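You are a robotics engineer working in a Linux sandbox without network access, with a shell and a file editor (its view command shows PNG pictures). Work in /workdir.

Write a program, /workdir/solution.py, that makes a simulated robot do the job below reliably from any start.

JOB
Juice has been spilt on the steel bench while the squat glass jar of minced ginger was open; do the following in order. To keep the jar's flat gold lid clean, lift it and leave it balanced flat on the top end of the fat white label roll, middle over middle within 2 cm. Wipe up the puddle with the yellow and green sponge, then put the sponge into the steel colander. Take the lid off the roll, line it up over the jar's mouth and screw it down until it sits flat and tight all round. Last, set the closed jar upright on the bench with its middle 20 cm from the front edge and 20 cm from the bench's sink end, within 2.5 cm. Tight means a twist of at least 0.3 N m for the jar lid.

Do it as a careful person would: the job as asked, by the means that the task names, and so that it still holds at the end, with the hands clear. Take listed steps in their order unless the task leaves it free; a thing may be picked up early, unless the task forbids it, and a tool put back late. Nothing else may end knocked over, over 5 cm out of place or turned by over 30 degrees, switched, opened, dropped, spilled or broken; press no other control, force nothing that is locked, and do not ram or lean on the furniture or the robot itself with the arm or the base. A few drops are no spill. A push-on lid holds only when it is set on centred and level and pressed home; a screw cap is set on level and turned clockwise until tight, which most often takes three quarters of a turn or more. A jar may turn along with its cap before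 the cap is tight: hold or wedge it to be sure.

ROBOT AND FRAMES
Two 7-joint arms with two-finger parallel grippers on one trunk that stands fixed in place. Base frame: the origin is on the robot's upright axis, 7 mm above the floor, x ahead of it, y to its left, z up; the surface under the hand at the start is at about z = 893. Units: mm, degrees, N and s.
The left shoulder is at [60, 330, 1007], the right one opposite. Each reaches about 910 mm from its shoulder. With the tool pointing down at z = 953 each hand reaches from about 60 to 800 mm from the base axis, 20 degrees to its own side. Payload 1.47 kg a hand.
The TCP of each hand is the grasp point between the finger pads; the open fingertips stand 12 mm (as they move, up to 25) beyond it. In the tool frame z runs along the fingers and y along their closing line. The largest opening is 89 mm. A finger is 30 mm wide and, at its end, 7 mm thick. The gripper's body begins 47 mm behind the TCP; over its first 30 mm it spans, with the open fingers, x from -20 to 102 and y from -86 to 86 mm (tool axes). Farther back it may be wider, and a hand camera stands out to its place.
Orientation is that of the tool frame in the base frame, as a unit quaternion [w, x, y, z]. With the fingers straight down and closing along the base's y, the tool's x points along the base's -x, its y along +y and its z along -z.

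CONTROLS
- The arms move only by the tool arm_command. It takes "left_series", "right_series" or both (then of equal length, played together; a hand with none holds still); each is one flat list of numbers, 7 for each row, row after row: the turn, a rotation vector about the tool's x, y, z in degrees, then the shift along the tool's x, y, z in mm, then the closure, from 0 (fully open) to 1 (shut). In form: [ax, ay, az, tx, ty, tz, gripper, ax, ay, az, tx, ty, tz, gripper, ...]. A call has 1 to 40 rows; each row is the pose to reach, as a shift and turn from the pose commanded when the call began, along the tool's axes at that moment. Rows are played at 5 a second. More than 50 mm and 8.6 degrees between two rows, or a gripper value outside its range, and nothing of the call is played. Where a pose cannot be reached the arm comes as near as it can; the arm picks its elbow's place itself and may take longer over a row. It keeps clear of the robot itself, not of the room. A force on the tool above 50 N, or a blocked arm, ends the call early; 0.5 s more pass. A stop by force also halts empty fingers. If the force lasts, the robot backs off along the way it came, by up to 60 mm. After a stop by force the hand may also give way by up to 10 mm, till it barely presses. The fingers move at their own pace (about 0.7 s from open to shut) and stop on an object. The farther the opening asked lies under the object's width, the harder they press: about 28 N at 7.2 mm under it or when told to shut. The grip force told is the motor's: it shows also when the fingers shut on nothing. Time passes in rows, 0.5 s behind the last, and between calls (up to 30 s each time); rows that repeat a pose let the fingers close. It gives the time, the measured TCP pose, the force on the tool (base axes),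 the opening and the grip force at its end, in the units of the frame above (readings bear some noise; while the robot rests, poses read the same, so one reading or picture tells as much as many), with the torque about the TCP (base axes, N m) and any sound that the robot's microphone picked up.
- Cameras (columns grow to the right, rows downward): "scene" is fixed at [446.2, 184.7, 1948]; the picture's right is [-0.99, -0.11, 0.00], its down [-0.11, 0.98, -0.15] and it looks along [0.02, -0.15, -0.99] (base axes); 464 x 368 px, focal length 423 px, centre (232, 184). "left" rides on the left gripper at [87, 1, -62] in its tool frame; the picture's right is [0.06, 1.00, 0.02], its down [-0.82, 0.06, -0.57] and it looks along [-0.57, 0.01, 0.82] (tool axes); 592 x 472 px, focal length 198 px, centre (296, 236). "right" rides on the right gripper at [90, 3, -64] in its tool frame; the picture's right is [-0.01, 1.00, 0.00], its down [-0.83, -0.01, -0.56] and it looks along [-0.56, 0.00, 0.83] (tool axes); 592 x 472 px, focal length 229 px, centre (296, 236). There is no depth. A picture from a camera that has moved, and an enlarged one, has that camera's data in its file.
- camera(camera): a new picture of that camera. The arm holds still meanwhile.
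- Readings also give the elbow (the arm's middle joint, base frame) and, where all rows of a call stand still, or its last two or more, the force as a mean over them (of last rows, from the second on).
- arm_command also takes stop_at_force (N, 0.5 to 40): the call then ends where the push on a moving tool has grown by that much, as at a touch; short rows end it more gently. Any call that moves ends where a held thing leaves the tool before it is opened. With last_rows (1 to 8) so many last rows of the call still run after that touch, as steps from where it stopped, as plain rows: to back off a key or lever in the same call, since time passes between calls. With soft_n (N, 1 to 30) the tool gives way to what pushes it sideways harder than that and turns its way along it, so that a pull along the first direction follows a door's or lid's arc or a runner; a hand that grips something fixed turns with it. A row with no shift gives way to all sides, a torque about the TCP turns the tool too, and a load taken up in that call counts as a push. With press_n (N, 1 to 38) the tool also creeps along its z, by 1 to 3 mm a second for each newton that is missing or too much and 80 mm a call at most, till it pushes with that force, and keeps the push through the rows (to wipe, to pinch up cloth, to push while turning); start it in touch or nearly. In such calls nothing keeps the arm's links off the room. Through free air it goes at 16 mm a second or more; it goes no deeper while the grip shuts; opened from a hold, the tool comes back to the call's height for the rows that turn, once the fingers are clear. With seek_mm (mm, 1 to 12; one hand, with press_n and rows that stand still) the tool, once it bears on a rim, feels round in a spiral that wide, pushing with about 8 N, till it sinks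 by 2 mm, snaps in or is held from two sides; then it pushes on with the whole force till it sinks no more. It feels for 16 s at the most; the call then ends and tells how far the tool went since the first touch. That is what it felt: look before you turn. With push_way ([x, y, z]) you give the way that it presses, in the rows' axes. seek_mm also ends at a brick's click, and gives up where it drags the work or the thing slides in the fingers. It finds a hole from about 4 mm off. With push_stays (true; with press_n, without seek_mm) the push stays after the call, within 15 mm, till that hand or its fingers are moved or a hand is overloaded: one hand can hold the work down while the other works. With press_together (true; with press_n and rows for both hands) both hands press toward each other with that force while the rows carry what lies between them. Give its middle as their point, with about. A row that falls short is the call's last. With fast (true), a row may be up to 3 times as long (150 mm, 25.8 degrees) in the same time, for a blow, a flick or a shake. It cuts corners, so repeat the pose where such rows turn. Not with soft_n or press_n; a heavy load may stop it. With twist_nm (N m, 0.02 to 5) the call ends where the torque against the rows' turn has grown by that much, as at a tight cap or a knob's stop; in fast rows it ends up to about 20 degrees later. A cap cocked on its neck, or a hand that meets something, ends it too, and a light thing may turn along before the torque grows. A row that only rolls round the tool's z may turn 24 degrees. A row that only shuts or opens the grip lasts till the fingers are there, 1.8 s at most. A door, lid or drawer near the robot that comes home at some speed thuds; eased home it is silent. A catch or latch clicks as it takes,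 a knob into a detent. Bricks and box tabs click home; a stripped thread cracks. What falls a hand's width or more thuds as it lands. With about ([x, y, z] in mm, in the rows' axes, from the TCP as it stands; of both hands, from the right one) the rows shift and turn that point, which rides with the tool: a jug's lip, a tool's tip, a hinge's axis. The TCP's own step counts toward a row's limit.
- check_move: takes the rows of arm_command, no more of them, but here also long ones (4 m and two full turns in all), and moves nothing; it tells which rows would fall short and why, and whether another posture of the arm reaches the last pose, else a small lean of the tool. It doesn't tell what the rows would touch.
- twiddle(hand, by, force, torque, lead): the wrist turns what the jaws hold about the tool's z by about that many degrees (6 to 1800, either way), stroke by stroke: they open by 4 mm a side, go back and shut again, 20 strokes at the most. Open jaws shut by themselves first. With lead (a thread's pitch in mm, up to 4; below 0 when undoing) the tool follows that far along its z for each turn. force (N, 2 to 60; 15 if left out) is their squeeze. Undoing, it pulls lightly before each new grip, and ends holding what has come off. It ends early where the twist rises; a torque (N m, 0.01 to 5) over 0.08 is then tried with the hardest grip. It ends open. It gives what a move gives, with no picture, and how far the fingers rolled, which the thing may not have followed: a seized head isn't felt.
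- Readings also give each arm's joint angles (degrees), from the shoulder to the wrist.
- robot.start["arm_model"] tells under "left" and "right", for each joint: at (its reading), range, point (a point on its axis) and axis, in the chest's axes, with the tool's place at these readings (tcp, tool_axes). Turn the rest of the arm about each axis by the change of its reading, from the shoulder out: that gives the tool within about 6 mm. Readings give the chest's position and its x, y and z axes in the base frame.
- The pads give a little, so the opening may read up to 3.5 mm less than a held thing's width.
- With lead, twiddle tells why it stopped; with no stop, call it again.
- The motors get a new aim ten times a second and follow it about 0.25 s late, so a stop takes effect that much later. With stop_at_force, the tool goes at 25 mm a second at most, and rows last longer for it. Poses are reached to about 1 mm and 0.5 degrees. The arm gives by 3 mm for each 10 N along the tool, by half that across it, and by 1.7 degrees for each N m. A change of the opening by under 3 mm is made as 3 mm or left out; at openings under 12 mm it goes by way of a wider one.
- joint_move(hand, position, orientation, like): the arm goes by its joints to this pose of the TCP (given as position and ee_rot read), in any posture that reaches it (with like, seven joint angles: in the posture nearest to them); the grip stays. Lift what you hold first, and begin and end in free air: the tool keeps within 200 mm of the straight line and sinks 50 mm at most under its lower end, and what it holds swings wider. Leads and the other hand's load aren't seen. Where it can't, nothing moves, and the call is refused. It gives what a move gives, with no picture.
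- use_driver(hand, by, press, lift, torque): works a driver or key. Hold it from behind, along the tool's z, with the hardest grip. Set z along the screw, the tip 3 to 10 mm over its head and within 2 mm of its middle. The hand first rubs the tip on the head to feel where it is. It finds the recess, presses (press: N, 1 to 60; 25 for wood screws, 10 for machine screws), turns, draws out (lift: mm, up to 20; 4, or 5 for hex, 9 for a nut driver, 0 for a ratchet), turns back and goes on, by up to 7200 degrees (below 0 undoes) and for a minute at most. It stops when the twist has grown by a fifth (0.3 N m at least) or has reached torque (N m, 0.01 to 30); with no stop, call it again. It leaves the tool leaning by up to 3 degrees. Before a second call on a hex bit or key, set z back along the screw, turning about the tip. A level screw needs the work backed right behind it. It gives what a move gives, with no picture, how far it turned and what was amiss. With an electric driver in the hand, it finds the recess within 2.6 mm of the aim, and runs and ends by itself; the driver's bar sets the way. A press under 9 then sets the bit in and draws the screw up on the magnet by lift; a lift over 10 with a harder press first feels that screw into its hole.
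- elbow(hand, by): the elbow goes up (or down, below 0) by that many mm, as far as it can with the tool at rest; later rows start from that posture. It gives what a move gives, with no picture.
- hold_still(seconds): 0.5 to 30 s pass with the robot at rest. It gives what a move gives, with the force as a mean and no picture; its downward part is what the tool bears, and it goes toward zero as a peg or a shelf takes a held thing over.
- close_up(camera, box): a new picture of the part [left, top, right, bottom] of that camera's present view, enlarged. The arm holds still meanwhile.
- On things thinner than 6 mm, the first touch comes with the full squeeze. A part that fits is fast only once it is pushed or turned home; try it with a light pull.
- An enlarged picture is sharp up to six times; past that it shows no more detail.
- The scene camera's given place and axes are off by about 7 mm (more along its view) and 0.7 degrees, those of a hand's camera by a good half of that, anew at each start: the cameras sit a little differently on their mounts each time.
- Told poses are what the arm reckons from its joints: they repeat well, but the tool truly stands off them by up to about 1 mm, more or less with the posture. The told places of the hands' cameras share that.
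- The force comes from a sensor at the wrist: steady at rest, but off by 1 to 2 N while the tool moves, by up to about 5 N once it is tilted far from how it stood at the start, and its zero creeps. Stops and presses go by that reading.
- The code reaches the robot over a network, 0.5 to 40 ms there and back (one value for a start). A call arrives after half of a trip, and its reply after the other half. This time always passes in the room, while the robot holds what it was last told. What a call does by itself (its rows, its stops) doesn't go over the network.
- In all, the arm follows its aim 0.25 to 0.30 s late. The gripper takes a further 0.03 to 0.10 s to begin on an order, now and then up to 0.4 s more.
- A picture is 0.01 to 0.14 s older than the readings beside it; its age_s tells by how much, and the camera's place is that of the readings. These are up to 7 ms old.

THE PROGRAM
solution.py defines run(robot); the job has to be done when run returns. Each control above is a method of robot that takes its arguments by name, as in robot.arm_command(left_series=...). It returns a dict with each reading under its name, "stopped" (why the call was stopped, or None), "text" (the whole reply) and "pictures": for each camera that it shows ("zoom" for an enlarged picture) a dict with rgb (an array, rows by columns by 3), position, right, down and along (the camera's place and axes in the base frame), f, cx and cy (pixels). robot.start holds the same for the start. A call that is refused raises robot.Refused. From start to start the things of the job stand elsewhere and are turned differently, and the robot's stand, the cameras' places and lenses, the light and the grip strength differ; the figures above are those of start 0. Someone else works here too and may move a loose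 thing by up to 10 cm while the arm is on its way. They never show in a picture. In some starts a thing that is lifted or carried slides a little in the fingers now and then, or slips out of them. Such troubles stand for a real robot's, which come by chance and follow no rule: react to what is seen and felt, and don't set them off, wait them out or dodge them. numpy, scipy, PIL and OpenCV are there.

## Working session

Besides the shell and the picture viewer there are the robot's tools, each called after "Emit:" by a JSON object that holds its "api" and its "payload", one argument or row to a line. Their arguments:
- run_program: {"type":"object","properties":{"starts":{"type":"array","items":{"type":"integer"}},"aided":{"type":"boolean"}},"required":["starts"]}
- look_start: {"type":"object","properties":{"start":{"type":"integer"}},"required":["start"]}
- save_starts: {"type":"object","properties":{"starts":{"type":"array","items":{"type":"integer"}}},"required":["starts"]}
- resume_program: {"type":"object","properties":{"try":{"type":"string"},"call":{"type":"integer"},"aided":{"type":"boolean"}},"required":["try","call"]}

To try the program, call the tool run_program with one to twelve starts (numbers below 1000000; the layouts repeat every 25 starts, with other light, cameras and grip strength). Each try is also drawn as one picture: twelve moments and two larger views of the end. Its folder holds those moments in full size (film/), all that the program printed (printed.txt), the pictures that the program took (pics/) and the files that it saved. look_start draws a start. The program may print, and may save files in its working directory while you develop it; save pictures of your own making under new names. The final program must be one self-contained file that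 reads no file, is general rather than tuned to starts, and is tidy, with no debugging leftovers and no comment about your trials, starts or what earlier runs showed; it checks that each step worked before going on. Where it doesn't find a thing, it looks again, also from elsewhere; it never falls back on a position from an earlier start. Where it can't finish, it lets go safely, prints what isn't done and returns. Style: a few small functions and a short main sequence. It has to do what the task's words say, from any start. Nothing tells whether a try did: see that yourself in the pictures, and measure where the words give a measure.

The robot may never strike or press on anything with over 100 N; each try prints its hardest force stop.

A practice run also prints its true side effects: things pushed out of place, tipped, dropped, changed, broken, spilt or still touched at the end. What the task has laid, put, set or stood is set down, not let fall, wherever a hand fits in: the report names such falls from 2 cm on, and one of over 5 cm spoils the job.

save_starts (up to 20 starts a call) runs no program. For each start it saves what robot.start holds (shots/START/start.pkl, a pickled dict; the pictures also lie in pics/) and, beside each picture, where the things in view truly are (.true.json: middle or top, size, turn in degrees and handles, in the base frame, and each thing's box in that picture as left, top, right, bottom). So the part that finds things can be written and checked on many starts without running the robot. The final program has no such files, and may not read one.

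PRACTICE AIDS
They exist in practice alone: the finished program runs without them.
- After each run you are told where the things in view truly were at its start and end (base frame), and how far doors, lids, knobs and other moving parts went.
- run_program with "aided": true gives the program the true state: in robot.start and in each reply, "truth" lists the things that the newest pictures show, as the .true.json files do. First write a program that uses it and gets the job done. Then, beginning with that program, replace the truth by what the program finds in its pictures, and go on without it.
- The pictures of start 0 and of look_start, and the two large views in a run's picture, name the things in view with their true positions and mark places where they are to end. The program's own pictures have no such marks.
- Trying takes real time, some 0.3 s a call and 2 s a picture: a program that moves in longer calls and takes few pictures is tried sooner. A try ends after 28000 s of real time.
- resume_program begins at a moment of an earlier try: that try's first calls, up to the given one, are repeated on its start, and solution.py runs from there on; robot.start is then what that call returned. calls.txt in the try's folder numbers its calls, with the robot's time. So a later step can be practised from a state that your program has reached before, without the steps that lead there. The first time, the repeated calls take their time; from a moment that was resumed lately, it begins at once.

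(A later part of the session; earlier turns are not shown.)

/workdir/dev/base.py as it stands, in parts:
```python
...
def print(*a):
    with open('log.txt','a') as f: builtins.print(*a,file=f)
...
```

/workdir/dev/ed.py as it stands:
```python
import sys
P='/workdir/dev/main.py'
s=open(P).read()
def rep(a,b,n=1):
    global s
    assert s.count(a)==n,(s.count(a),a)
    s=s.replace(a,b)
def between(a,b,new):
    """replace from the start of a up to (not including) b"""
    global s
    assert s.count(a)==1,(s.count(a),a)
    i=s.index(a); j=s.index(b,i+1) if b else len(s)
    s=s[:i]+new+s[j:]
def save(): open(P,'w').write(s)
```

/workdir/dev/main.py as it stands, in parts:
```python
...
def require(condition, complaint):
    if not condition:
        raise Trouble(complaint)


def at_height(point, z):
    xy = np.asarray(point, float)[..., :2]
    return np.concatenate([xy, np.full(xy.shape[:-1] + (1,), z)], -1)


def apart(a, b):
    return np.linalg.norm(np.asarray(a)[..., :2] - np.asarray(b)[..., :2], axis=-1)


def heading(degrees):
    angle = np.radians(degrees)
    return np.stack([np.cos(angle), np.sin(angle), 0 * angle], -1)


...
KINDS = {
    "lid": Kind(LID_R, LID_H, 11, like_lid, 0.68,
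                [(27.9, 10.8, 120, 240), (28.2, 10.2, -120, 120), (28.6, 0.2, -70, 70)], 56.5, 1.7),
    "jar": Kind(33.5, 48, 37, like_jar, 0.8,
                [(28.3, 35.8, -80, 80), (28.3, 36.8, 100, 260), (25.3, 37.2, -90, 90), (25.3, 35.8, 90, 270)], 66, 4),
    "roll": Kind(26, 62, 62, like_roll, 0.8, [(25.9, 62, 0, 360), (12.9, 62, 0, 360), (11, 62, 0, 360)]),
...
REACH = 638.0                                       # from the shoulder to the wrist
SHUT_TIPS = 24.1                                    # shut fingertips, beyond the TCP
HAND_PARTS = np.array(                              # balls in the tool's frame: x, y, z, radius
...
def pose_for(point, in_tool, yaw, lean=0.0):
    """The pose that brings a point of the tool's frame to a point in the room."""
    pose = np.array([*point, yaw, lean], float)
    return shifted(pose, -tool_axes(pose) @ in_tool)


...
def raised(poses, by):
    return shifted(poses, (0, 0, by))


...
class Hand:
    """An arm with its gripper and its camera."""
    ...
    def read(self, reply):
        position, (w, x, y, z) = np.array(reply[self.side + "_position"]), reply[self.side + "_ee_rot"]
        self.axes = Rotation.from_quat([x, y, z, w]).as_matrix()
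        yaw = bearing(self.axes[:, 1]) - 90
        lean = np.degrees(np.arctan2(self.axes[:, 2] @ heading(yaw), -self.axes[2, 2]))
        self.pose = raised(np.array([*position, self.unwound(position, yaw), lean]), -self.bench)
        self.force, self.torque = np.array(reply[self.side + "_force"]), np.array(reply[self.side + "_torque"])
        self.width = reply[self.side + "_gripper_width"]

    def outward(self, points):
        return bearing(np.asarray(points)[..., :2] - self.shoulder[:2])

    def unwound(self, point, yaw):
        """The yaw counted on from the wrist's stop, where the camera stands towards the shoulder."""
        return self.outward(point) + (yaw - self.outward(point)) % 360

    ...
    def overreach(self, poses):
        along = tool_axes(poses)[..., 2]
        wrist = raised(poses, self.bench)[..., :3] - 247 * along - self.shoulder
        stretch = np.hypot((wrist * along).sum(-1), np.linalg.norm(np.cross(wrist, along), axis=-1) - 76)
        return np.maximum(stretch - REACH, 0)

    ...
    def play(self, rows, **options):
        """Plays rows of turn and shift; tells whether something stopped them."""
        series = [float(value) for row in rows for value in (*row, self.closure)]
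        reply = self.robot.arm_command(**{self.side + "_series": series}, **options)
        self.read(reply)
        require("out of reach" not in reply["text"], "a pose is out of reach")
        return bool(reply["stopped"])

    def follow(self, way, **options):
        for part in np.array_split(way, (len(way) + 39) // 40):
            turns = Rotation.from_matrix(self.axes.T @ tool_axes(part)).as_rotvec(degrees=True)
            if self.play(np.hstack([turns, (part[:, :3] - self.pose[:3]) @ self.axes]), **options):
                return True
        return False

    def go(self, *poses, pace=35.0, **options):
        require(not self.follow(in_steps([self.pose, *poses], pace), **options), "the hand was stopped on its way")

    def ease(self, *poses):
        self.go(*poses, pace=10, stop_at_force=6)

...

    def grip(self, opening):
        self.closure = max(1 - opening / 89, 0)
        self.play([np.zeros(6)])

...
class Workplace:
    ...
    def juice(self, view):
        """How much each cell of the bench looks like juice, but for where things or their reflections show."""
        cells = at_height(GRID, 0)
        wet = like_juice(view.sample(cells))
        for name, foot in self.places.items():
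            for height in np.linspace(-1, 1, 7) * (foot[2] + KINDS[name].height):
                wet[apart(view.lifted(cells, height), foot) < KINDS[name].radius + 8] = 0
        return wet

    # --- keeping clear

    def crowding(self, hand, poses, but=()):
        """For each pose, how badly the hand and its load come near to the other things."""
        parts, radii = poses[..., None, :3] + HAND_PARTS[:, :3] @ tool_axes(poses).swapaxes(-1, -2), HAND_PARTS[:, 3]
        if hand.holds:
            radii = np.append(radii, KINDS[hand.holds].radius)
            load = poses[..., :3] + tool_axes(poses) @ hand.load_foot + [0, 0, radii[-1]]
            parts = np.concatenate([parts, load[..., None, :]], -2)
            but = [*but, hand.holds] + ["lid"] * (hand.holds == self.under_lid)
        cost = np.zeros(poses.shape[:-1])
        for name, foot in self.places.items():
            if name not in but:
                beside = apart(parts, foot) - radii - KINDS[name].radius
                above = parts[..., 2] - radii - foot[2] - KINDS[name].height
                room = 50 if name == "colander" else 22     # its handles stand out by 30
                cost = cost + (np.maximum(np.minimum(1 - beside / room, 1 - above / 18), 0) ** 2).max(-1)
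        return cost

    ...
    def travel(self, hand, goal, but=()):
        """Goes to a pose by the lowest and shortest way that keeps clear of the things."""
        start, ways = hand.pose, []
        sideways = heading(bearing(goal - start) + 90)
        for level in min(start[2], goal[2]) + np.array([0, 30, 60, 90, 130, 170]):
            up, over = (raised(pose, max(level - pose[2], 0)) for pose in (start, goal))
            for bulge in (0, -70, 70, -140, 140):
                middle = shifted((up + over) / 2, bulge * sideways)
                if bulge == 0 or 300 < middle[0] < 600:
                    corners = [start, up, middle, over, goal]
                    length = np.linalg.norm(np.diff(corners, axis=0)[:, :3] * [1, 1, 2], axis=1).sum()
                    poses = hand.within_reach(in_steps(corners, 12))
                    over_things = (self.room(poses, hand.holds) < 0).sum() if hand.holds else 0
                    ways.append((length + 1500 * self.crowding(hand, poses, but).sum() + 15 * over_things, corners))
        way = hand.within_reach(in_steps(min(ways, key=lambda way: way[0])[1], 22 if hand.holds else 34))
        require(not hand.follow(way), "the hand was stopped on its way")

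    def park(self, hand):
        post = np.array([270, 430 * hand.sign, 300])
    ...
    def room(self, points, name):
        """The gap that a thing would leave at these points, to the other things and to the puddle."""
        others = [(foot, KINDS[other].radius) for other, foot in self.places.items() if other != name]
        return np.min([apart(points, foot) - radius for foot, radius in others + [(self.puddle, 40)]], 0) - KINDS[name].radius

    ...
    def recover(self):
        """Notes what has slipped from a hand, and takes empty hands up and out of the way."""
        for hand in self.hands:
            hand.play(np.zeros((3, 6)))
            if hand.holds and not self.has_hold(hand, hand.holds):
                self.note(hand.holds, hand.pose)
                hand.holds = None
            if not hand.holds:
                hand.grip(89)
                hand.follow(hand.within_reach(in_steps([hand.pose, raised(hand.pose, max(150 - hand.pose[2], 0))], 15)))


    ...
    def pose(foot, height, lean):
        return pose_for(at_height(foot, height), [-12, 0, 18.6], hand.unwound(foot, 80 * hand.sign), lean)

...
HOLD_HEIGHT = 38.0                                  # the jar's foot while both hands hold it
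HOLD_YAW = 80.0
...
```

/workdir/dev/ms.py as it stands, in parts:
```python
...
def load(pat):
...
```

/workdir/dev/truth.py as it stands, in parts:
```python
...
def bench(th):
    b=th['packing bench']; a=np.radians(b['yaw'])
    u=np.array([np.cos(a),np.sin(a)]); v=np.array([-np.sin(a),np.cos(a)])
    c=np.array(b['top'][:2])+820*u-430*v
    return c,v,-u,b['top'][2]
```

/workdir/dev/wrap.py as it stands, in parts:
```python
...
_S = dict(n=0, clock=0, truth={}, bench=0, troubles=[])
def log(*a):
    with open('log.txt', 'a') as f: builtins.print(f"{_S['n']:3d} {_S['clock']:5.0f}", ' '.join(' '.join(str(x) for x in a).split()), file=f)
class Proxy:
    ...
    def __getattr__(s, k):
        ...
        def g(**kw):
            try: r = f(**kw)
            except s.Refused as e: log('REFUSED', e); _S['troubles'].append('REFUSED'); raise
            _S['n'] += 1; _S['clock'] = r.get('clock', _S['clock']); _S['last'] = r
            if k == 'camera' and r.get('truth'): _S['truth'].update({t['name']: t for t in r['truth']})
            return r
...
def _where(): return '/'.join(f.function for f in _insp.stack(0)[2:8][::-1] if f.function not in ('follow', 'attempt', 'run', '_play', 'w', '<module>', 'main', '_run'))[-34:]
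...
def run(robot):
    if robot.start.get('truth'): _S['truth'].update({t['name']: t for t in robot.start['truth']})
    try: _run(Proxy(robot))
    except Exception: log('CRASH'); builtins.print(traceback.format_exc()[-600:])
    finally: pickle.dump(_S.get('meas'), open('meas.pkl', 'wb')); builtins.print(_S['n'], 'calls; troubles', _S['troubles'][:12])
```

View /workdir/runs/027_start111/film.png

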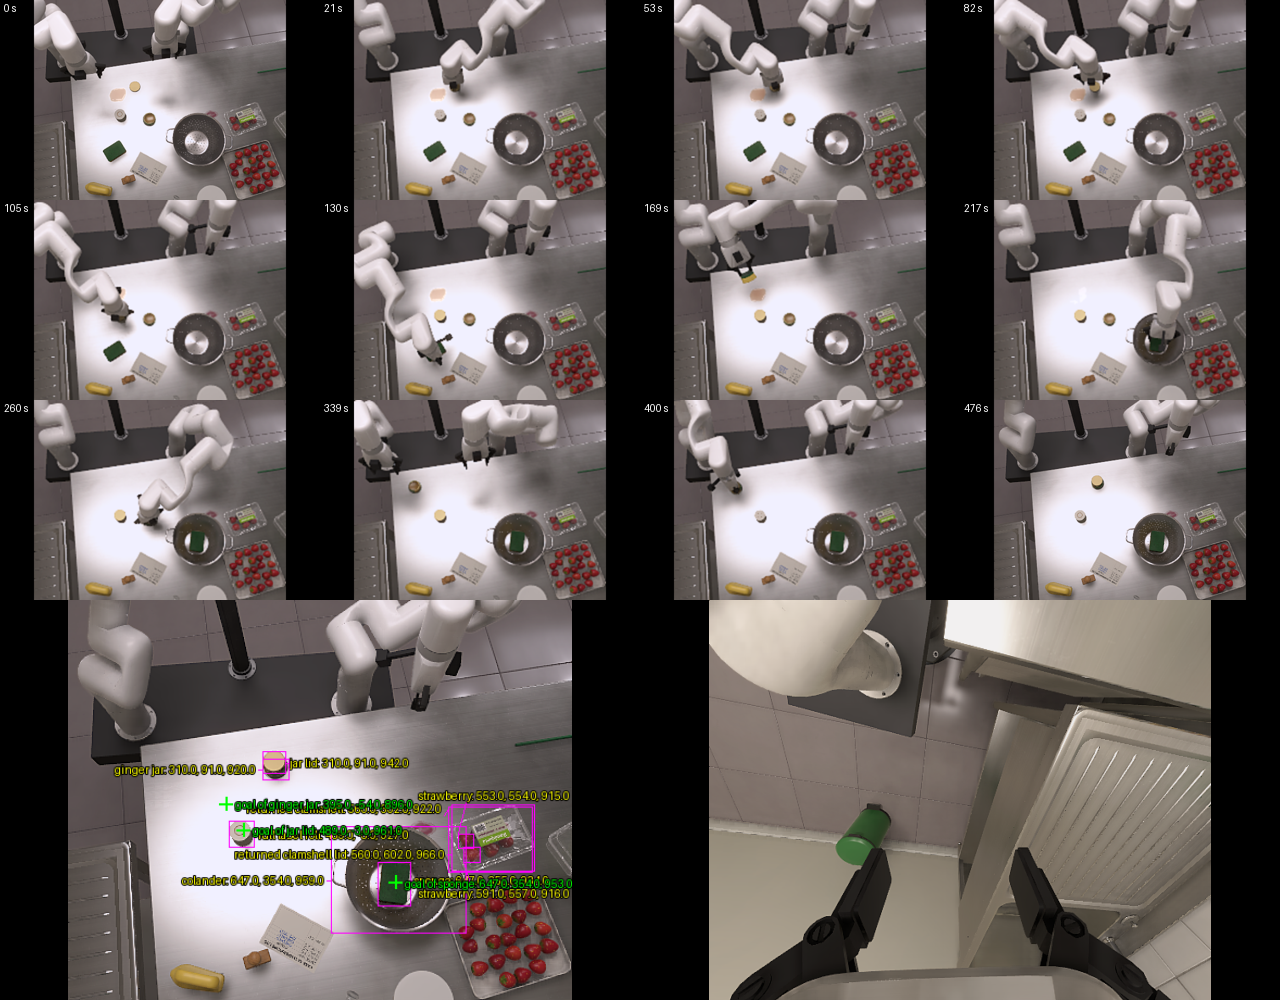

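View /workdir/runs/027_start109/film.png

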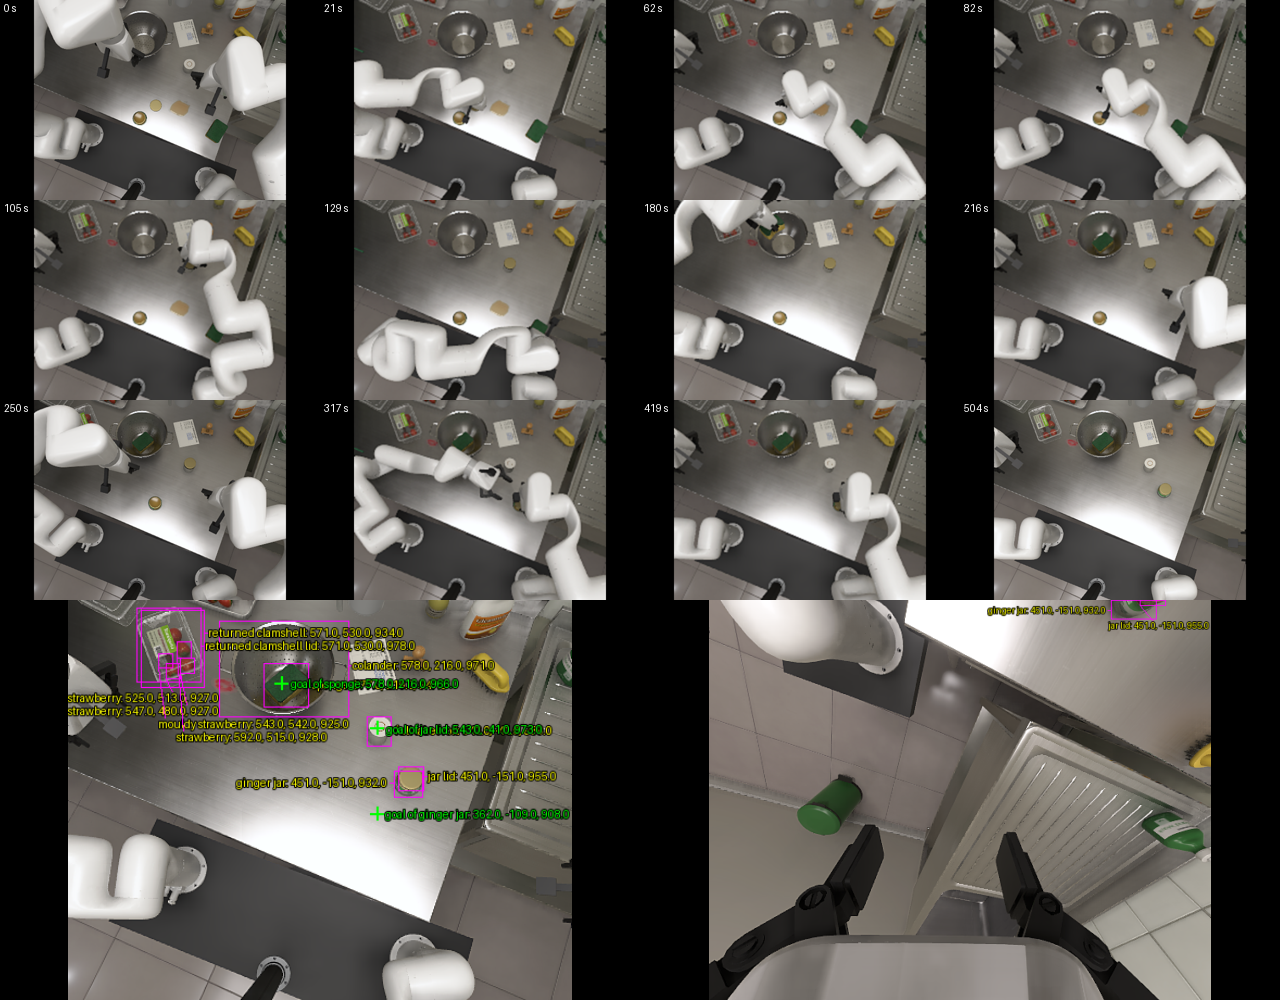

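```bash
cd /workdir; cat > solution.py <<'EOF'
import numpy as np, pickle
def run(robot):
    s = robot.start
    for k in s:
        if k.startswith('left') or k == 'text': print(k, s[k] if k != 'text' else '')
    robot.camera(camera='scene')
    robot.camera(camera='right')
    pickle.dump({k: v for k, v in s.items() if k != 'pictures'}, open('s.pkl', 'wb'))
EOF
python3 - <<'EOF'
import pickle
s=pickle.load(open('/workdir/shots/9/start.pkl','rb'))
import pprint; pprint.pprint(s['arm_model']['left'],width=200)
EOF
ls dev
```

```text
{'at': [59.5, -20.24, -20.88, 92.06, -7.41, 106.76, -142.32],
 'axis': [[0.0, 0.0, -1.0], [0.8617, 0.5075, 0.0], [0.1756, -0.2982, -0.9382], [0.6354, 0.7623, -0.1233], [-0.7578, 0.5849, -0.2894], [0.611, 0.7917, 0.0001], [-0.0009, 0.0006, 1.0]],
 'point': [[60.0, 330.0, 0.0], [60.0, 330.0, 0.0], [8.6, 417.4, 274.9], [48.0, 387.2, 291.9], [296.1, 208.4, 464.6], [296.1, 208.4, 464.6], [356.3, 161.9, 367.6]],
 'range': [[-175.0, 175.0], [-116.0, 118.0], [-175.0, 175.0], [-3.0, 181.0], [-175.0, 175.0], [-95.0, 178.0], [-175.0, 175.0]],
 'slides': [False, False, False, False, False, False, False],
 'tcp': [356.5, 161.8, 217.8],
 'tool_axes': [[-1.0, -0.0003, -0.0009], [-0.0003, 1.0, -0.0006], [0.0009, -0.0006, -1.0]]}
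base.py
c1.py
col.py
e1.py
e10.py
e11.py
e12.py
e2.py
e3.py
e4.py
e5.py
e6.py
e7.py
e8.py
e9.py
ed.py
ev.py
ev2.py
fit.py
geo.py
kin.py
lg.sh
main.py
main_v1.py
main_v2.py
mk.sh
mont.py
move.py
ms.py
s1.py
s2.py
see.py
t1.py
t2.py
t3.py
t4.py
t5.py
t6.py
truth.py
wrap.py
x1.py
```

Emit:
{"api": "resume_program", "payload": {
  "try": "027_start109",
  "call": 216,
  "aided": true
}}

```text
start 109: the program ran to its end; ended at 323 s after 2 calls; force stops 0; side effects: ginger jar/cap is still touched; picture: runs/028_start109/film.png
truly, at the start (base frame, mm): jar lid middle [304.0, 44.0, 914.0], turned -73.0 degrees; full label roll middle [538.0, -40.0, 939.0], turned 70.0 degrees; sponge middle [287.0, -263.0, 925.0]; colander middle [577.0, 215.0, 971.0], turned 101.0 degrees; ginger jar middle [217.0, 92.0, 932.0], turned 136.0 degrees; packing bench top [617.0, 501.0, 908.0], turned -92.0 degrees
truly, at the end (base frame, mm): jar lid middle [370.0, -150.0, 992.0], turned -11.0 degrees; full label roll middle [543.0, -41.0, 939.0], turned 71.0 degrees; sponge middle [577.0, 215.0, 947.0]; colander middle [578.0, 215.0, 971.0], turned 101.0 degrees; ginger jar middle [370.0, -150.0, 970.0], turned 99.0 degrees; packing bench top [617.0, 501.0, 908.0], turned -92.0 degrees; temperature log card middle [726.0, 33.0, 909.0], turned -148.0 degrees; rubber stamp middle [766.0, -69.0, 947.0], turned -82.0 degrees; scrubbing brush middle [789.0, -258.0, 943.0], turned -117.0 degrees
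truly, parts that move: returned clamshell lid turns from 0 (shut) to 150 (open) degrees: -0 at the start, -0 to -0 on the way, -0 at the end
text 
left_position [384.1, -83.5, 967.5]
left_ee_rot [-0.488, -0.495, 0.589, -0.412]
left_force [1.8, 1.9, 0.4]
left_torque [0.05, 0.03, -0.22]
left_gripper_width 80.3
left_grasp_force 0.1
left_joint angles [131.4, -82.3, -94.1, 141.6, -14.9, 7.5, -74.9]
left_elbow [291.9, 514.0, 1041.9]
left joints allow a turn about the tool's z of [140.0, -310.0]
```

Emit:
{"api": "resume_program", "payload": {
  "try": "027_start111",
  "call": 273,
  "aided": true
}}

```text
start 111: the program ran to its end; ended at 407 s after 2 calls; force stops 0; side effects: ginger jar/cap is still touched; picture: runs/029_start111/film.png
truly, at the start (base frame, mm): jar lid middle [325.0, 75.0, 902.0], turned -39.0 degrees; full label roll middle [483.0, -4.0, 927.0], turned -106.0 degrees; sponge middle [653.0, -41.0, 912.0]; colander middle [647.0, 354.0, 959.0], turned -102.0 degrees; ginger jar middle [511.0, 138.0, 920.0], turned 5.0 degrees; packing bench top [576.0, 582.0, 896.0], turned -86.0 degrees
truly, at the end (base frame, mm): jar lid middle [309.0, 50.0, 980.0], turned 14.0 degrees; full label roll middle [489.0, -3.0, 927.0], turned -106.0 degrees; sponge middle [647.0, 355.0, 934.0]; colander middle [647.0, 354.0, 959.0], turned -102.0 degrees; ginger jar middle [309.0, 50.0, 958.0], turned -90.0 degrees; packing bench top [576.0, 582.0, 896.0], turned -86.0 degrees
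truly, parts that move: returned clamshell lid turns from 0 (shut) to 150 (open) degrees: -0 at the start, -0 to -0 on the way, -0 at the end
text 
left_position [316.6, 189.3, 1065.7]
left_ee_rot [-0.427, -0.531, 0.643, -0.349]
left_force [0.1, 0.9, 0.2]
left_torque [-0.05, 0.03, -0.01]
left_gripper_width 79.9
left_grasp_force 0.1
left_joint angles [76.2, -98.1, -65.1, 150.5, -18.8, 66.9, -55.0]
left_elbow [36.0, 626.1, 987.8]
left joints allow a turn about the tool's z of [130.0, -290.0]
```

```bash
cd /workdir; cat dev/kin.py; cat dev/mont.py; ls runs/028_start109/pics runs/029_start111/pics | tail -20; python3 -c "
from PIL import Image
import glob
a=[Image.open(sorted(glob.glob(d+'/pics/*scene.png'))[-1]).resize((800,634)) for d in ('runs/028_start109','runs/029_start111')]
m=Image.new('RGB',(1600,634)); m.paste(a[0],(0,0)); m.paste(a[1],(800,0)); m.save('view/arm2.png')"
```

```text
import numpy as np, pickle
from scipy.spatial.transform import Rotation as Rot
M=pickle.load(open('/workdir/shots/0/start.pkl','rb'))['arm_model']
def fk(side,q):
    m=M[side]; R=np.eye(3); t=np.zeros(3); pts=[]; ax=[]
    for i in range(7):
        p=np.array(m['point'][i]); a=np.array(m['axis'][i])
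        pts.append(R@p+t+[0,0,1007]); ax.append(R@a)
        Q=Rot.from_rotvec(a*np.radians(q[i]-m['at'][i])).as_matrix()
        t=t+R@(p-Q@p); R=R@Q
    return R@np.array(m['tcp'])+t+[0,0,1007], R@np.array(m['tool_axes']).T, np.array(pts), np.array(ax)
def ik(side,q,p,R,it=200):
    q=np.array(q,float)
    for _ in range(it):
        P,Q,pts,ax=fk(side,q)
        e=np.r_[(p-P)/300,Rot.from_matrix(R@Q.T).as_rotvec()]
        if np.linalg.norm(e)<1e-4: break
        e*=min(1,0.05/np.linalg.norm(e))
        J=np.r_[np.cross(ax,P-pts).T/300,ax.T]
        q+=np.degrees(J.T@np.linalg.solve(J@J.T+1e-4*np.eye(6),e))
    return q,np.linalg.norm(p-P),pts
import cv2, numpy as np, sys
def montage(files, cols, out, scale=1.0, labels=None):
    ims=[]
    for i,f in enumerate(files):
        im=cv2.imread(f) if isinstance(f,str) else f
        if scale!=1: im=cv2.resize(im,None,fx=scale,fy=scale,interpolation=cv2.INTER_CUBIC if scale>1 else cv2.INTER_AREA)
        im=im.copy()
        if labels: cv2.putText(im,str(labels[i]),(4,16),0,0.55,(0,255,255),2)
        ims.append(im)
    h=max(i.shape[0] for i in ims); w=max(i.shape[1] for i in ims)
    rows=(len(ims)+cols-1)//cols
    M=np.zeros((rows*h,cols*w,3),np.uint8)
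    for i,im in enumerate(ims):
        M[(i//cols)*h:(i//cols)*h+im.shape[0],(i%cols)*w:(i%cols)*w+im.shape[1]]=im
    cv2.imwrite(out,M)
runs/028_start109/pics:
252_scene.json
252_scene.png
253_right.json
253_right.png

runs/029_start111/pics:
314_scene.json
314_scene.png
315_right.json
315_right.png
```

View /workdir/view/arm2.png

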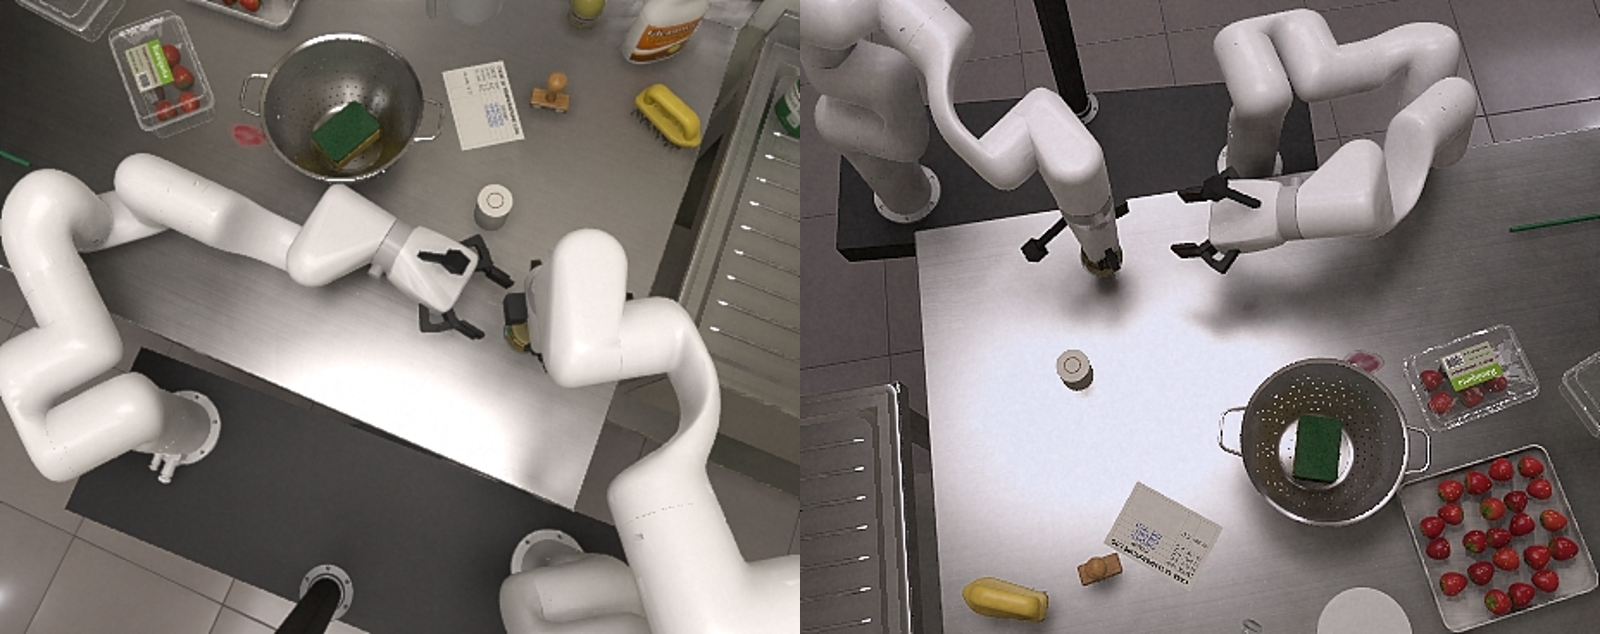

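```bash
cd /workdir; cat dev/mk.sh; cat dev/main.py > solution.py; cat >> solution.py <<'EOF'

np.set_printoptions(precision=0, suppress=True, linewidth=250)
def run(robot):
    h = Hand(robot, 'left'); h.bench = 896; h.read(robot.start)
    def show(tag, r): print(tag, r['clock'], np.array(r['left_joint angles']), np.array(r['left_elbow']), np.array(r['left_position']), [l[:150] for l in r['text'].split('\n') if l.strip() and not l.strip().startswith(('left', 'right', 'chest', 'clock', 'truth'))])
    def now(tag): show(tag, robot.hold_still(seconds=0.5))
    def up():
        try: r = robot.elbow(hand='left', by=300); show('elbow', r); h.read(r)
        except robot.Refused as e: print('refused', e)
    now('start'); print('right', robot.start['right_joint angles'], robot.start['right_elbow'])
    up(); up()
    foot = np.array([309, 50, 0.])
    def hp(back): return pose_for(at_height(foot, HOLD_HEIGHT + 10), [0, 0, 10 + back], h.unwound(foot, HOLD_YAW), -80)
    h.go(raised(hp(90), 80)); now('pre')
    robot.camera(camera='scene')
    up()
    h.ease(hp(60)); now('60')
    robot.camera(camera='scene')
    h.ease(hp(0)); now('0')
EOF
```

```text
#!/bin/bash
cd /workdir; cat dev/main.py dev/wrap.py > solution.py; python3 -m py_compile solution.py
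```

Emit:
{"api": "resume_program", "payload": {
  "try": "027_start111",
  "call": 272,
  "aided": true
}}

```text
start 111: the program ran to its end; ended at 422 s after 12 calls; force stops 0; side effects: ginger jar/cap is still touched; picture: runs/030_start111/film.png
truly, at the start (base frame, mm): jar lid middle [325.0, 75.0, 902.0], turned -39.0 degrees; full label roll middle [483.0, -4.0, 927.0], turned -106.0 degrees; sponge middle [653.0, -41.0, 912.0]; colander middle [647.0, 354.0, 959.0], turned -102.0 degrees; ginger jar middle [511.0, 138.0, 920.0], turned 5.0 degrees; packing bench top [576.0, 582.0, 896.0], turned -86.0 degrees
truly, at the end (base frame, mm): jar lid middle [309.0, 50.0, 980.0], turned 14.0 degrees; full label roll middle [489.0, -3.0, 927.0], turned -106.0 degrees; sponge middle [647.0, 355.0, 934.0]; colander middle [647.0, 354.0, 959.0], turned -102.0 degrees; ginger jar middle [309.0, 50.0, 958.0], turned -90.0 degrees; packing bench top [576.0, 582.0, 896.0], turned -86.0 degrees; temperature log card middle [748.0, 113.0, 896.0], turned -123.0 degrees
truly, parts that move: returned clamshell lid turns from 0 (shut) to 150 (open) degrees: -0 at the start, -0 to -0 on the way, -0 at the end
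start 405.4 [ 76. -67. -27. 106. -34. 132. -64.] [  24.  580. 1164.] [ 270.  430. 1196.] []
right [-21.2, -15.2, 71.7, 115.7, 15.4, 69.8, 109.3] [21.0, -260.9, 1293.9]
elbow 407.3 [   2.  -42.  -13.  112.   -9.  109. -115.] [ -95.  347. 1260.] [ 270.  429. 1195.] []
elbow 408.4 [ -14.  -40.   -6.  112.   -4.  108. -124.] [ -85.  300. 1265.] [ 270.  429. 1196.] []
pre 412.1 [  -0.  -20.  -11.  151.   66.   96. -133.] [   6.  340. 1300.] [ 327.  148. 1041.] []
elbow 413.0 [  -0.  -20.  -11.  151.   66.   96. -133.] [   6.  340. 1300.] [ 327.  148. 1041.] []
60 418.1 [   3.   -9.   -8.  155.   72.   89. -148.] [  68.  337. 1304.] [321. 118. 956.] []
0 422.1 [  10.   -8.   -2.  157.   83.   82. -149.] [  69.  330. 1305.] [310.  60. 946.] []
```

```bash
cd /workdir/dev; cat > e13.py <<'EOF'
from ed import *
rep('''        self.width = reply[self.side + "_gripper_width"]
''','''        self.width, self.elbow = reply[self.side + "_gripper_width"], np.array(reply[self.side + "_elbow"])
''')
rep('''    def grip(self, opening):
''','''    def keep_elbow_up(self):
        """An elbow that has swung out to one side would come down on the bench."""
        wrist = self.pose[:3] - WRIST * self.axes[:, 2]
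        if abs((self.elbow - self.shoulder) @ heading(self.outward(wrist) + 90)) > 90:
            self.read(self.robot.elbow(hand=self.side, by=300))

    def grip(self, opening):
''')
rep('''SHUT_TIPS = 24.1 ''','''WRIST = 247.0                                       # from the wrist to the TCP
SHUT_TIPS = 24.1 ''')
rep('- 247 * along','- WRIST * along')
rep('''        require(not hand.follow(way), "the hand was stopped on its way")
''','''        require(not hand.follow(way), "the hand was stopped on its way")
        hand.keep_elbow_up()
''')
rep('''    def crowding(self, hand, poses, but=()):
''','''    def others(self, but):
        """The things with their places, but for these and a lid that lies on one of them."""
        but = [*but, "lid"] if self.under_lid and self.under_lid in but else but
        return [(name, foot) for name, foot in self.places.items() if name not in but]

    def crowding(self, hand, poses, but=()):
''')
rep('''            but = [*but, hand.holds] + ["lid"] * (hand.holds == self.under_lid)
''','''            but = [*but, hand.holds]
''')
rep('''        for name, foot in self.places.items():
            if name not in but:
                beside = apart(parts, foot) - radii - KINDS[name].radius
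                above = parts[..., 2] - radii - foot[2] - KINDS[name].height
                room = 50 if name == "colander" else 22     # its handles stand out by 30
                cost = cost + (np.maximum(np.minimum(1 - beside / room, 1 - above / 18), 0) ** 2).max(-1)
''','''        for name, foot in self.others(but):
            beside = apart(parts, foot) - radii - KINDS[name].radius
            above = parts[..., 2] - radii - foot[2] - KINDS[name].height
            room = 50 if name == "colander" else 22     # its handles stand out by 30
            cost = cost + (np.maximum(np.minimum(1 - beside / room, 1 - above / 18), 0) ** 2).max(-1)
''')
rep('''[(foot, KINDS[other].radius) for other, foot in self.places.items() if other != name]''','''[(foot, KINDS[other].radius) for other, foot in self.others([name])]''')
rep('''            hand.play(np.zeros((3, 6)))
''','''            hand.play(np.zeros((3, 6)))
            hand.keep_elbow_up()
''')
save()
EOF
python3 e13.py
python3 - <<'EOF'
p='/workdir/dev/wrap.py'; s=open(p).read()
s=s.replace("""            if k == 'camera' and r.get('truth')""","""            _S.setdefault('arm', []).append((_S['n'], k, _where(), [(r[h + '_joint angles'], r[h + '_elbow'], r[h + '_position']) for h in ('left', 'right')])) if 'left_elbow' in r else 0
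            if k == 'elbow': log('ELBOW', kw['hand'], _S['arm'][-2][3][kw['hand'] == 'right'][1], '->', r[kw['hand'] + '_elbow'], r[kw['hand'] + '_joint angles'], r['stopped'] or '')
            if 'leant' in r['text']: _S['troubles'].append(f"{_S['n']}:LEANT")
            if k == 'camera' and r.get('truth')""")
s=s.replace("finally: pickle.dump(","finally: pickle.dump(_S.get('arm'), open('arm.pkl', 'wb')); pickle.dump(")
open(p,'w').write(s)
EOF
./mk.sh
```

```text
(no output)
```

Emit:
{"api": "run_program", "payload": {
  "starts": [109,111,113,114,115,116,117,118],
  "aided": true
}}

```text
start 109: the program ran to its end; ended at 386 s after 276 calls; force stops 0; side effects: none; picture: runs/031_start109/film.png
truly, at the start (base frame, mm): jar lid middle [304.0, 44.0, 914.0], turned -73.0 degrees; full label roll middle [538.0, -40.0, 939.0], turned 70.0 degrees; sponge middle [287.0, -263.0, 925.0]; colander middle [577.0, 215.0, 971.0], turned 101.0 degrees; ginger jar middle [217.0, 92.0, 932.0], turned 136.0 degrees; packing bench top [617.0, 501.0, 908.0], turned -92.0 degrees
truly, at the end (base frame, mm): jar lid middle [362.0, -107.0, 954.0], turned 28.0 degrees; full label roll middle [543.0, -42.0, 939.0], turned 70.0 degrees; sponge middle [575.0, 215.0, 947.0]; colander middle [577.0, 215.0, 971.0], turned 101.0 degrees; ginger jar middle [362.0, -107.0, 932.0], turned 160.0 degrees; packing bench top [617.0, 501.0, 908.0], turned -92.0 degrees; strawberry middle [525.0, 513.0, 927.0], turned -48.0 degrees; returned clamshell lid middle [571.0, 530.0, 978.0], turned to -0.0 degrees (shut 0.0, open 150.0); strawberry middle [547.0, 480.0, 927.0], turned 135.0 degrees; mouldy strawberry middle [543.0, 542.0, 925.0], turned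 130.0 degrees; returned clamshell middle [571.0, 530.0, 934.0], turned -136.0 degrees; strawberry middle [592.0, 515.0, 928.0], turned -46.0 degrees
truly, parts that move: returned clamshell lid turns from 0 (shut) to 150 (open) degrees: -0 at the start, -0 to -0 on the way, -0 at the end; spray bottle trigger turns from 0 (shut) to 20 (open) degrees: -0 at the start, -0 to -0 on the way, -0 at the end
276 calls; troubles []

start 111: the program ran to its end; ended at 427 s after 300 calls; force stops 0; side effects: none; picture: runs/031_start111/film.png
truly, at the start (base frame, mm): jar lid middle [325.0, 75.0, 902.0], turned -39.0 degrees; full label roll middle [483.0, -4.0, 927.0], turned -106.0 degrees; sponge middle [653.0, -41.0, 912.0]; colander middle [647.0, 354.0, 959.0], turned -102.0 degrees; ginger jar middle [511.0, 138.0, 920.0], turned 5.0 degrees; packing bench top [576.0, 582.0, 896.0], turned -86.0 degrees
truly, at the end (base frame, mm): jar lid middle [399.0, -49.0, 942.0], turned 39.0 degrees; full label roll middle [488.0, -4.0, 927.0], turned -106.0 degrees; sponge middle [646.0, 354.0, 934.0]; colander middle [647.0, 354.0, 959.0], turned -102.0 degrees; ginger jar middle [399.0, -49.0, 920.0], turned -32.0 degrees; packing bench top [576.0, 582.0, 896.0], turned -86.0 degrees; returned clamshell lid middle [560.0, 602.0, 966.0], turned to -0.0 degrees (shut 0.0, open 150.0); strawberry middle [553.0, 554.0, 915.0], turned 13.0 degrees; mouldy strawberry middle [535.0, 584.0, 913.0], turned -170.0 degrees; strawberry middle [529.0, 648.0, 916.0], turned 15.0 degrees; returned clamshell middle [560.0, 602.0, 922.0], turned -76.0 degrees; strawberry middle [591.0, 557.0, 916.0], turned -164.0 degrees
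truly, parts that move: returned clamshell lid turns from 0 (shut) to 150 (open) degrees: -0 at the start, -0 to -0 on the way, -0 at the end; spray bottle trigger turns from 0 (shut) to 20 (open) degrees: -0 at the start, -0 to -0 on the way, -0 at the end
300 calls; troubles []

start 113: the program ran to its end; ended at 431 s after 294 calls; force stops 0; side effects: none; picture: runs/031_start113/film.png
truly, at the start (base frame, mm): jar lid middle [338.0, 10.0, 901.0], turned -80.0 degrees; full label roll middle [432.0, 59.0, 926.0], turned 73.0 degrees; sponge middle [646.0, -243.0, 911.0]; colander middle [685.0, 278.0, 958.0], turned -92.0 degrees; ginger jar middle [424.0, 318.0, 919.0], turned -117.0 degrees; packing bench top [611.0, 515.0, 895.0], turned -87.0 degrees
truly, at the end (base frame, mm): jar lid middle [415.0, -110.0, 941.0], turned 7.0 degrees; full label roll middle [438.0, 60.0, 926.0], turned 73.0 degrees; sponge middle [683.0, 278.0, 933.0]; colander middle [685.0, 278.0, 958.0], turned -92.0 degrees; ginger jar middle [415.0, -110.0, 919.0], turned -163.0 degrees; packing bench top [611.0, 515.0, 895.0], turned -87.0 degrees; returned clamshell lid middle [571.0, 514.0, 965.0], turned to -0.0 degrees (shut 0.0, open 150.0); strawberry middle [521.0, 536.0, 915.0], turned 47.0 degrees; mouldy strawberry middle [561.0, 485.0, 912.0], turned -137.0 degrees; strawberry middle [550.0, 556.0, 914.0], turned -134.0 degrees; returned clamshell middle [571.0, 514.0, 921.0], turned -43.0 degrees; strawberry middle [591.0, 470.0, 914.0], turned 46.0 degrees; strawberry middle [585.0, 536.0, 914.0], turned 47.0 degrees
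truly, parts that move: returned clamshell lid turns from 0 (shut) to 150 (open) degrees: -0 at the start, -0 to -0 on the way, -0 at the end; soap dispenser pump slides from 0 (shut) to 12 (open) mm: -0 at the start, -0 to -0 on the way, -0 at the end
294 calls; troubles []

start 114: the program ran to its end; ended at 565 s after 405 calls; force stops 0; side effects: none; picture: runs/031_start114/film.png
truly, at the start (base frame, mm): jar lid middle [331.0, -26.0, 914.0], turned -150.0 degrees; full label roll middle [531.0, -28.0, 939.0], turned -98.0 degrees; sponge middle [502.0, -148.0, 924.0]; colander middle [692.0, 186.0, 971.0], turned -90.0 degrees; ginger jar middle [234.0, 1.0, 932.0], turned -46.0 degrees; packing bench top [664.0, 428.0, 908.0], turned -96.0 degrees
truly, at the end (base frame, mm): jar lid middle [369.0, -161.0, 954.0], turned -36.0 degrees; full label roll middle [537.0, -30.0, 939.0], turned -98.0 degrees; sponge middle [689.0, 186.0, 946.0]; colander middle [692.0, 186.0, 971.0], turned -90.0 degrees; ginger jar middle [369.0, -161.0, 932.0], turned -5.0 degrees; packing bench top [664.0, 428.0, 908.0], turned -96.0 degrees; strawberry middle [597.0, 445.0, 927.0], turned -32.0 degrees; returned clamshell lid middle [637.0, 474.0, 978.0], turned to -0.0 degrees (shut 0.0, open 150.0); mouldy strawberry middle [606.0, 478.0, 926.0], turned 145.0 degrees
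truly, parts that move: returned clamshell lid turns from 0 (shut) to 150 (open) degrees: -0 at the start, -0 to -0 on the way, -0 at the end
405 calls; troubles ["155:the jar isn't where it was seen", "171:the jar isn't where it was seen", "187:the jar isn't where it was seen", "203:the jar isn't where it was seen", "224:the jar isn't where it was seen", "245:the jar isn't where it was seen", "266:the jar isn't where it was seen"]

start 115: the program ran to its end; ended at 387 s after 265 calls; force stops 0; side effects: none; picture: runs/031_start115/film.png
truly, at the start (base frame, mm): jar lid middle [345.0, -13.0, 913.0], turned -126.0 degrees; full label roll middle [674.0, -132.0, 938.0], turned -24.0 degrees; sponge middle [290.0, -240.0, 924.0]; colander middle [682.0, 262.0, 970.0], turned -94.0 degrees; ginger jar middle [463.0, 158.0, 931.0], turned -86.0 degrees; packing bench top [609.0, 476.0, 907.0], turned -88.0 degrees
truly, at the end (base frame, mm): jar lid middle [400.0, -149.0, 953.0], turned -22.0 degrees; full label roll middle [679.0, -135.0, 938.0], turned -23.0 degrees; sponge middle [682.0, 260.0, 946.0]; colander middle [682.0, 262.0, 970.0], turned -94.0 degrees; ginger jar middle [400.0, -149.0, 931.0], turned -95.0 degrees; packing bench top [609.0, 476.0, 907.0], turned -88.0 degrees; returned clamshell lid middle [550.0, 517.0, 977.0], turned to -0.0 degrees (shut 0.0, open 150.0); strawberry middle [509.0, 553.0, 928.0], turned 29.0 degrees; mouldy strawberry middle [531.0, 492.0, 924.0], turned -156.0 degrees; strawberry middle [554.0, 468.0, 926.0], turned 27.0 degrees; returned clamshell middle [550.0, 517.0, 933.0], turned -62.0 degrees; strawberry middle [543.0, 562.0, 927.0], turned -153.0 degrees; strawberry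 middle [570.0, 533.0, 927.0], turned 28.0 degrees; strawberry middle [591.0, 480.0, 926.0], turned -150.0 degrees
truly, parts that move: returned clamshell lid turns from 0 (shut) to 150 (open) degrees: -0 at the start, -0 to -0 on the way, -0 at the end; spray bottle trigger turns from 0 (shut) to 20 (open) degrees: -0 at the start, -0 to -0 on the way, -0 at the end
265 calls; troubles []

start 116: the program ran to its end; ended at 392 s after 276 calls; force stops 0; side effects: none; picture: runs/031_start116/film.png
truly, at the start (base frame, mm): jar lid middle [354.0, 22.0, 906.0], turned -60.0 degrees; full label roll middle [773.0, -77.0, 932.0], turned 124.0 degrees; sponge middle [521.0, 6.0, 917.0]; colander middle [672.0, 307.0, 963.0], turned -104.0 degrees; ginger jar middle [349.0, 198.0, 925.0], turned 24.0 degrees; packing bench top [596.0, 522.0, 901.0], turned -86.0 degrees
truly, at the end (base frame, mm): jar lid middle [415.0, -110.0, 947.0], turned 45.0 degrees; full label roll middle [778.0, -78.0, 932.0], turned 124.0 degrees; sponge middle [672.0, 308.0, 939.0]; colander middle [672.0, 307.0, 963.0], turned -104.0 degrees; ginger jar middle [415.0, -110.0, 925.0], turned 12.0 degrees; packing bench top [596.0, 522.0, 901.0], turned -86.0 degrees; returned clamshell lid middle [582.0, 559.0, 970.0], turned to -0.0 degrees (shut 0.0, open 150.0); strawberry middle [558.0, 516.0, 920.0], turned -8.0 degrees; mouldy strawberry middle [552.0, 549.0, 918.0], turned 169.0 degrees; strawberry middle [595.0, 505.0, 919.0], turned 175.0 degrees; returned clamshell middle [582.0, 559.0, 927.0], turned -96.0 degrees; strawberry middle [570.0, 612.0, 920.0], turned -6.0 degrees
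truly, parts that move: returned clamshell lid turns from 0 (shut) to 150 (open) degrees: -0 at the start, -0 to -0 on the way, -0 at the end; spray bottle trigger turns from 0 (shut) to 20 (open) degrees: -0 at the start, -0 to -0 on the way, -0 at the end; soap dispenser pump slides from 0 (shut) to 14 (open) mm: -0 at the start, -0 to -0 on the way, -0 at the end
276 calls; troubles []

start 117: the program ran to its end; ended at 192 s after 146 calls; force stops 0; side effects: sponge was laid on the spill, not wiped over it; picture: runs/031_start117/film.png
truly, at the start (base frame, mm): jar lid middle [387.0, -36.0, 904.0], turned -133.0 degrees; full label roll middle [720.0, 15.0, 929.0], turned 74.0 degrees; sponge middle [609.0, -169.0, 915.0]; colander middle [732.0, 221.0, 961.0], turned -105.0 degrees; ginger jar middle [435.0, 173.0, 922.0], turned 167.0 degrees; packing bench top [683.0, 450.0, 899.0], turned -91.0 degrees
truly, at the end (base frame, mm): jar lid middle [470.0, 71.0, 904.0], turned -57.0 degrees; full label roll middle [720.0, 15.0, 929.0], turned 74.0 degrees; sponge middle [609.0, -169.0, 915.0]; colander middle [732.0, 221.0, 961.0], turned -105.0 degrees; ginger jar middle [435.0, 173.0, 922.0], turned 167.0 degrees; packing bench top [683.0, 450.0, 899.0], turned -91.0 degrees; strawberry middle [590.0, 559.0, 917.0], turned 48.0 degrees
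truly, parts that move: returned clamshell lid turns from 0 (shut) to 150 (open) degrees: -0 at the start, -0 to -0 on the way, -0 at the end
Stopped, as no hand reaches there. Not done: resting the lid on the roll; wiping up the puddle; putting the sponge into the colander; finding the jar's place; bringing the jar between the hands; screwing the lid on tight; setting the jar in its place
146 calls; troubles ["79:the roll isn't where it was seen", "94:the roll isn't where it was seen", "109:the roll isn't where it was seen", '124:no hand reaches there', '128:no hand reaches there', '132:no hand reaches there', '136:no hand reaches there', '140:no hand reaches there']

start 118: the program ran to its end; ended at 395 s after 259 calls; force stops 0; side effects: none; picture: runs/031_start118/film.png
truly, at the start (base frame, mm): jar lid middle [332.0, 30.0, 898.0], turned -117.0 degrees; full label roll middle [627.0, -25.0, 924.0], turned 70.0 degrees; sponge middle [337.0, -243.0, 909.0]; colander middle [583.0, 176.0, 955.0], turned 63.0 degrees; ginger jar middle [328.0, 123.0, 917.0], turned -39.0 degrees; packing bench top [631.0, 496.0, 893.0], turned -92.0 degrees
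truly, at the end (base frame, mm): jar lid middle [379.0, -112.0, 939.0], turned 50.0 degrees; full label roll middle [624.0, -20.0, 924.0], turned 70.0 degrees; sponge middle [582.0, 176.0, 931.0]; colander middle [583.0, 176.0, 955.0], turned 63.0 degrees; ginger jar middle [379.0, -112.0, 917.0], turned -35.0 degrees; packing bench top [631.0, 496.0, 893.0], turned -92.0 degrees; returned clamshell lid middle [603.0, 523.0, 962.0], turned to -0.0 degrees (shut 0.0, open 150.0); strawberry middle [576.0, 483.0, 912.0], turned -12.0 degrees; mouldy strawberry middle [573.0, 517.0, 910.0], turned 165.0 degrees; strawberry middle [612.0, 468.0, 911.0], turned 170.0 degrees; returned clamshell middle [603.0, 523.0, 919.0], turned -101.0 degrees
truly, parts that move: returned clamshell lid turns from 0 (shut) to 150 (open) degrees: -0 at the start, -0 to -0 on the way, -0 at the end; spray bottle trigger turns from 0 (shut) to 20 (open) degrees: -0 at the start, -0 to -0 on the way, -0 at the end
259 calls; troubles []
```

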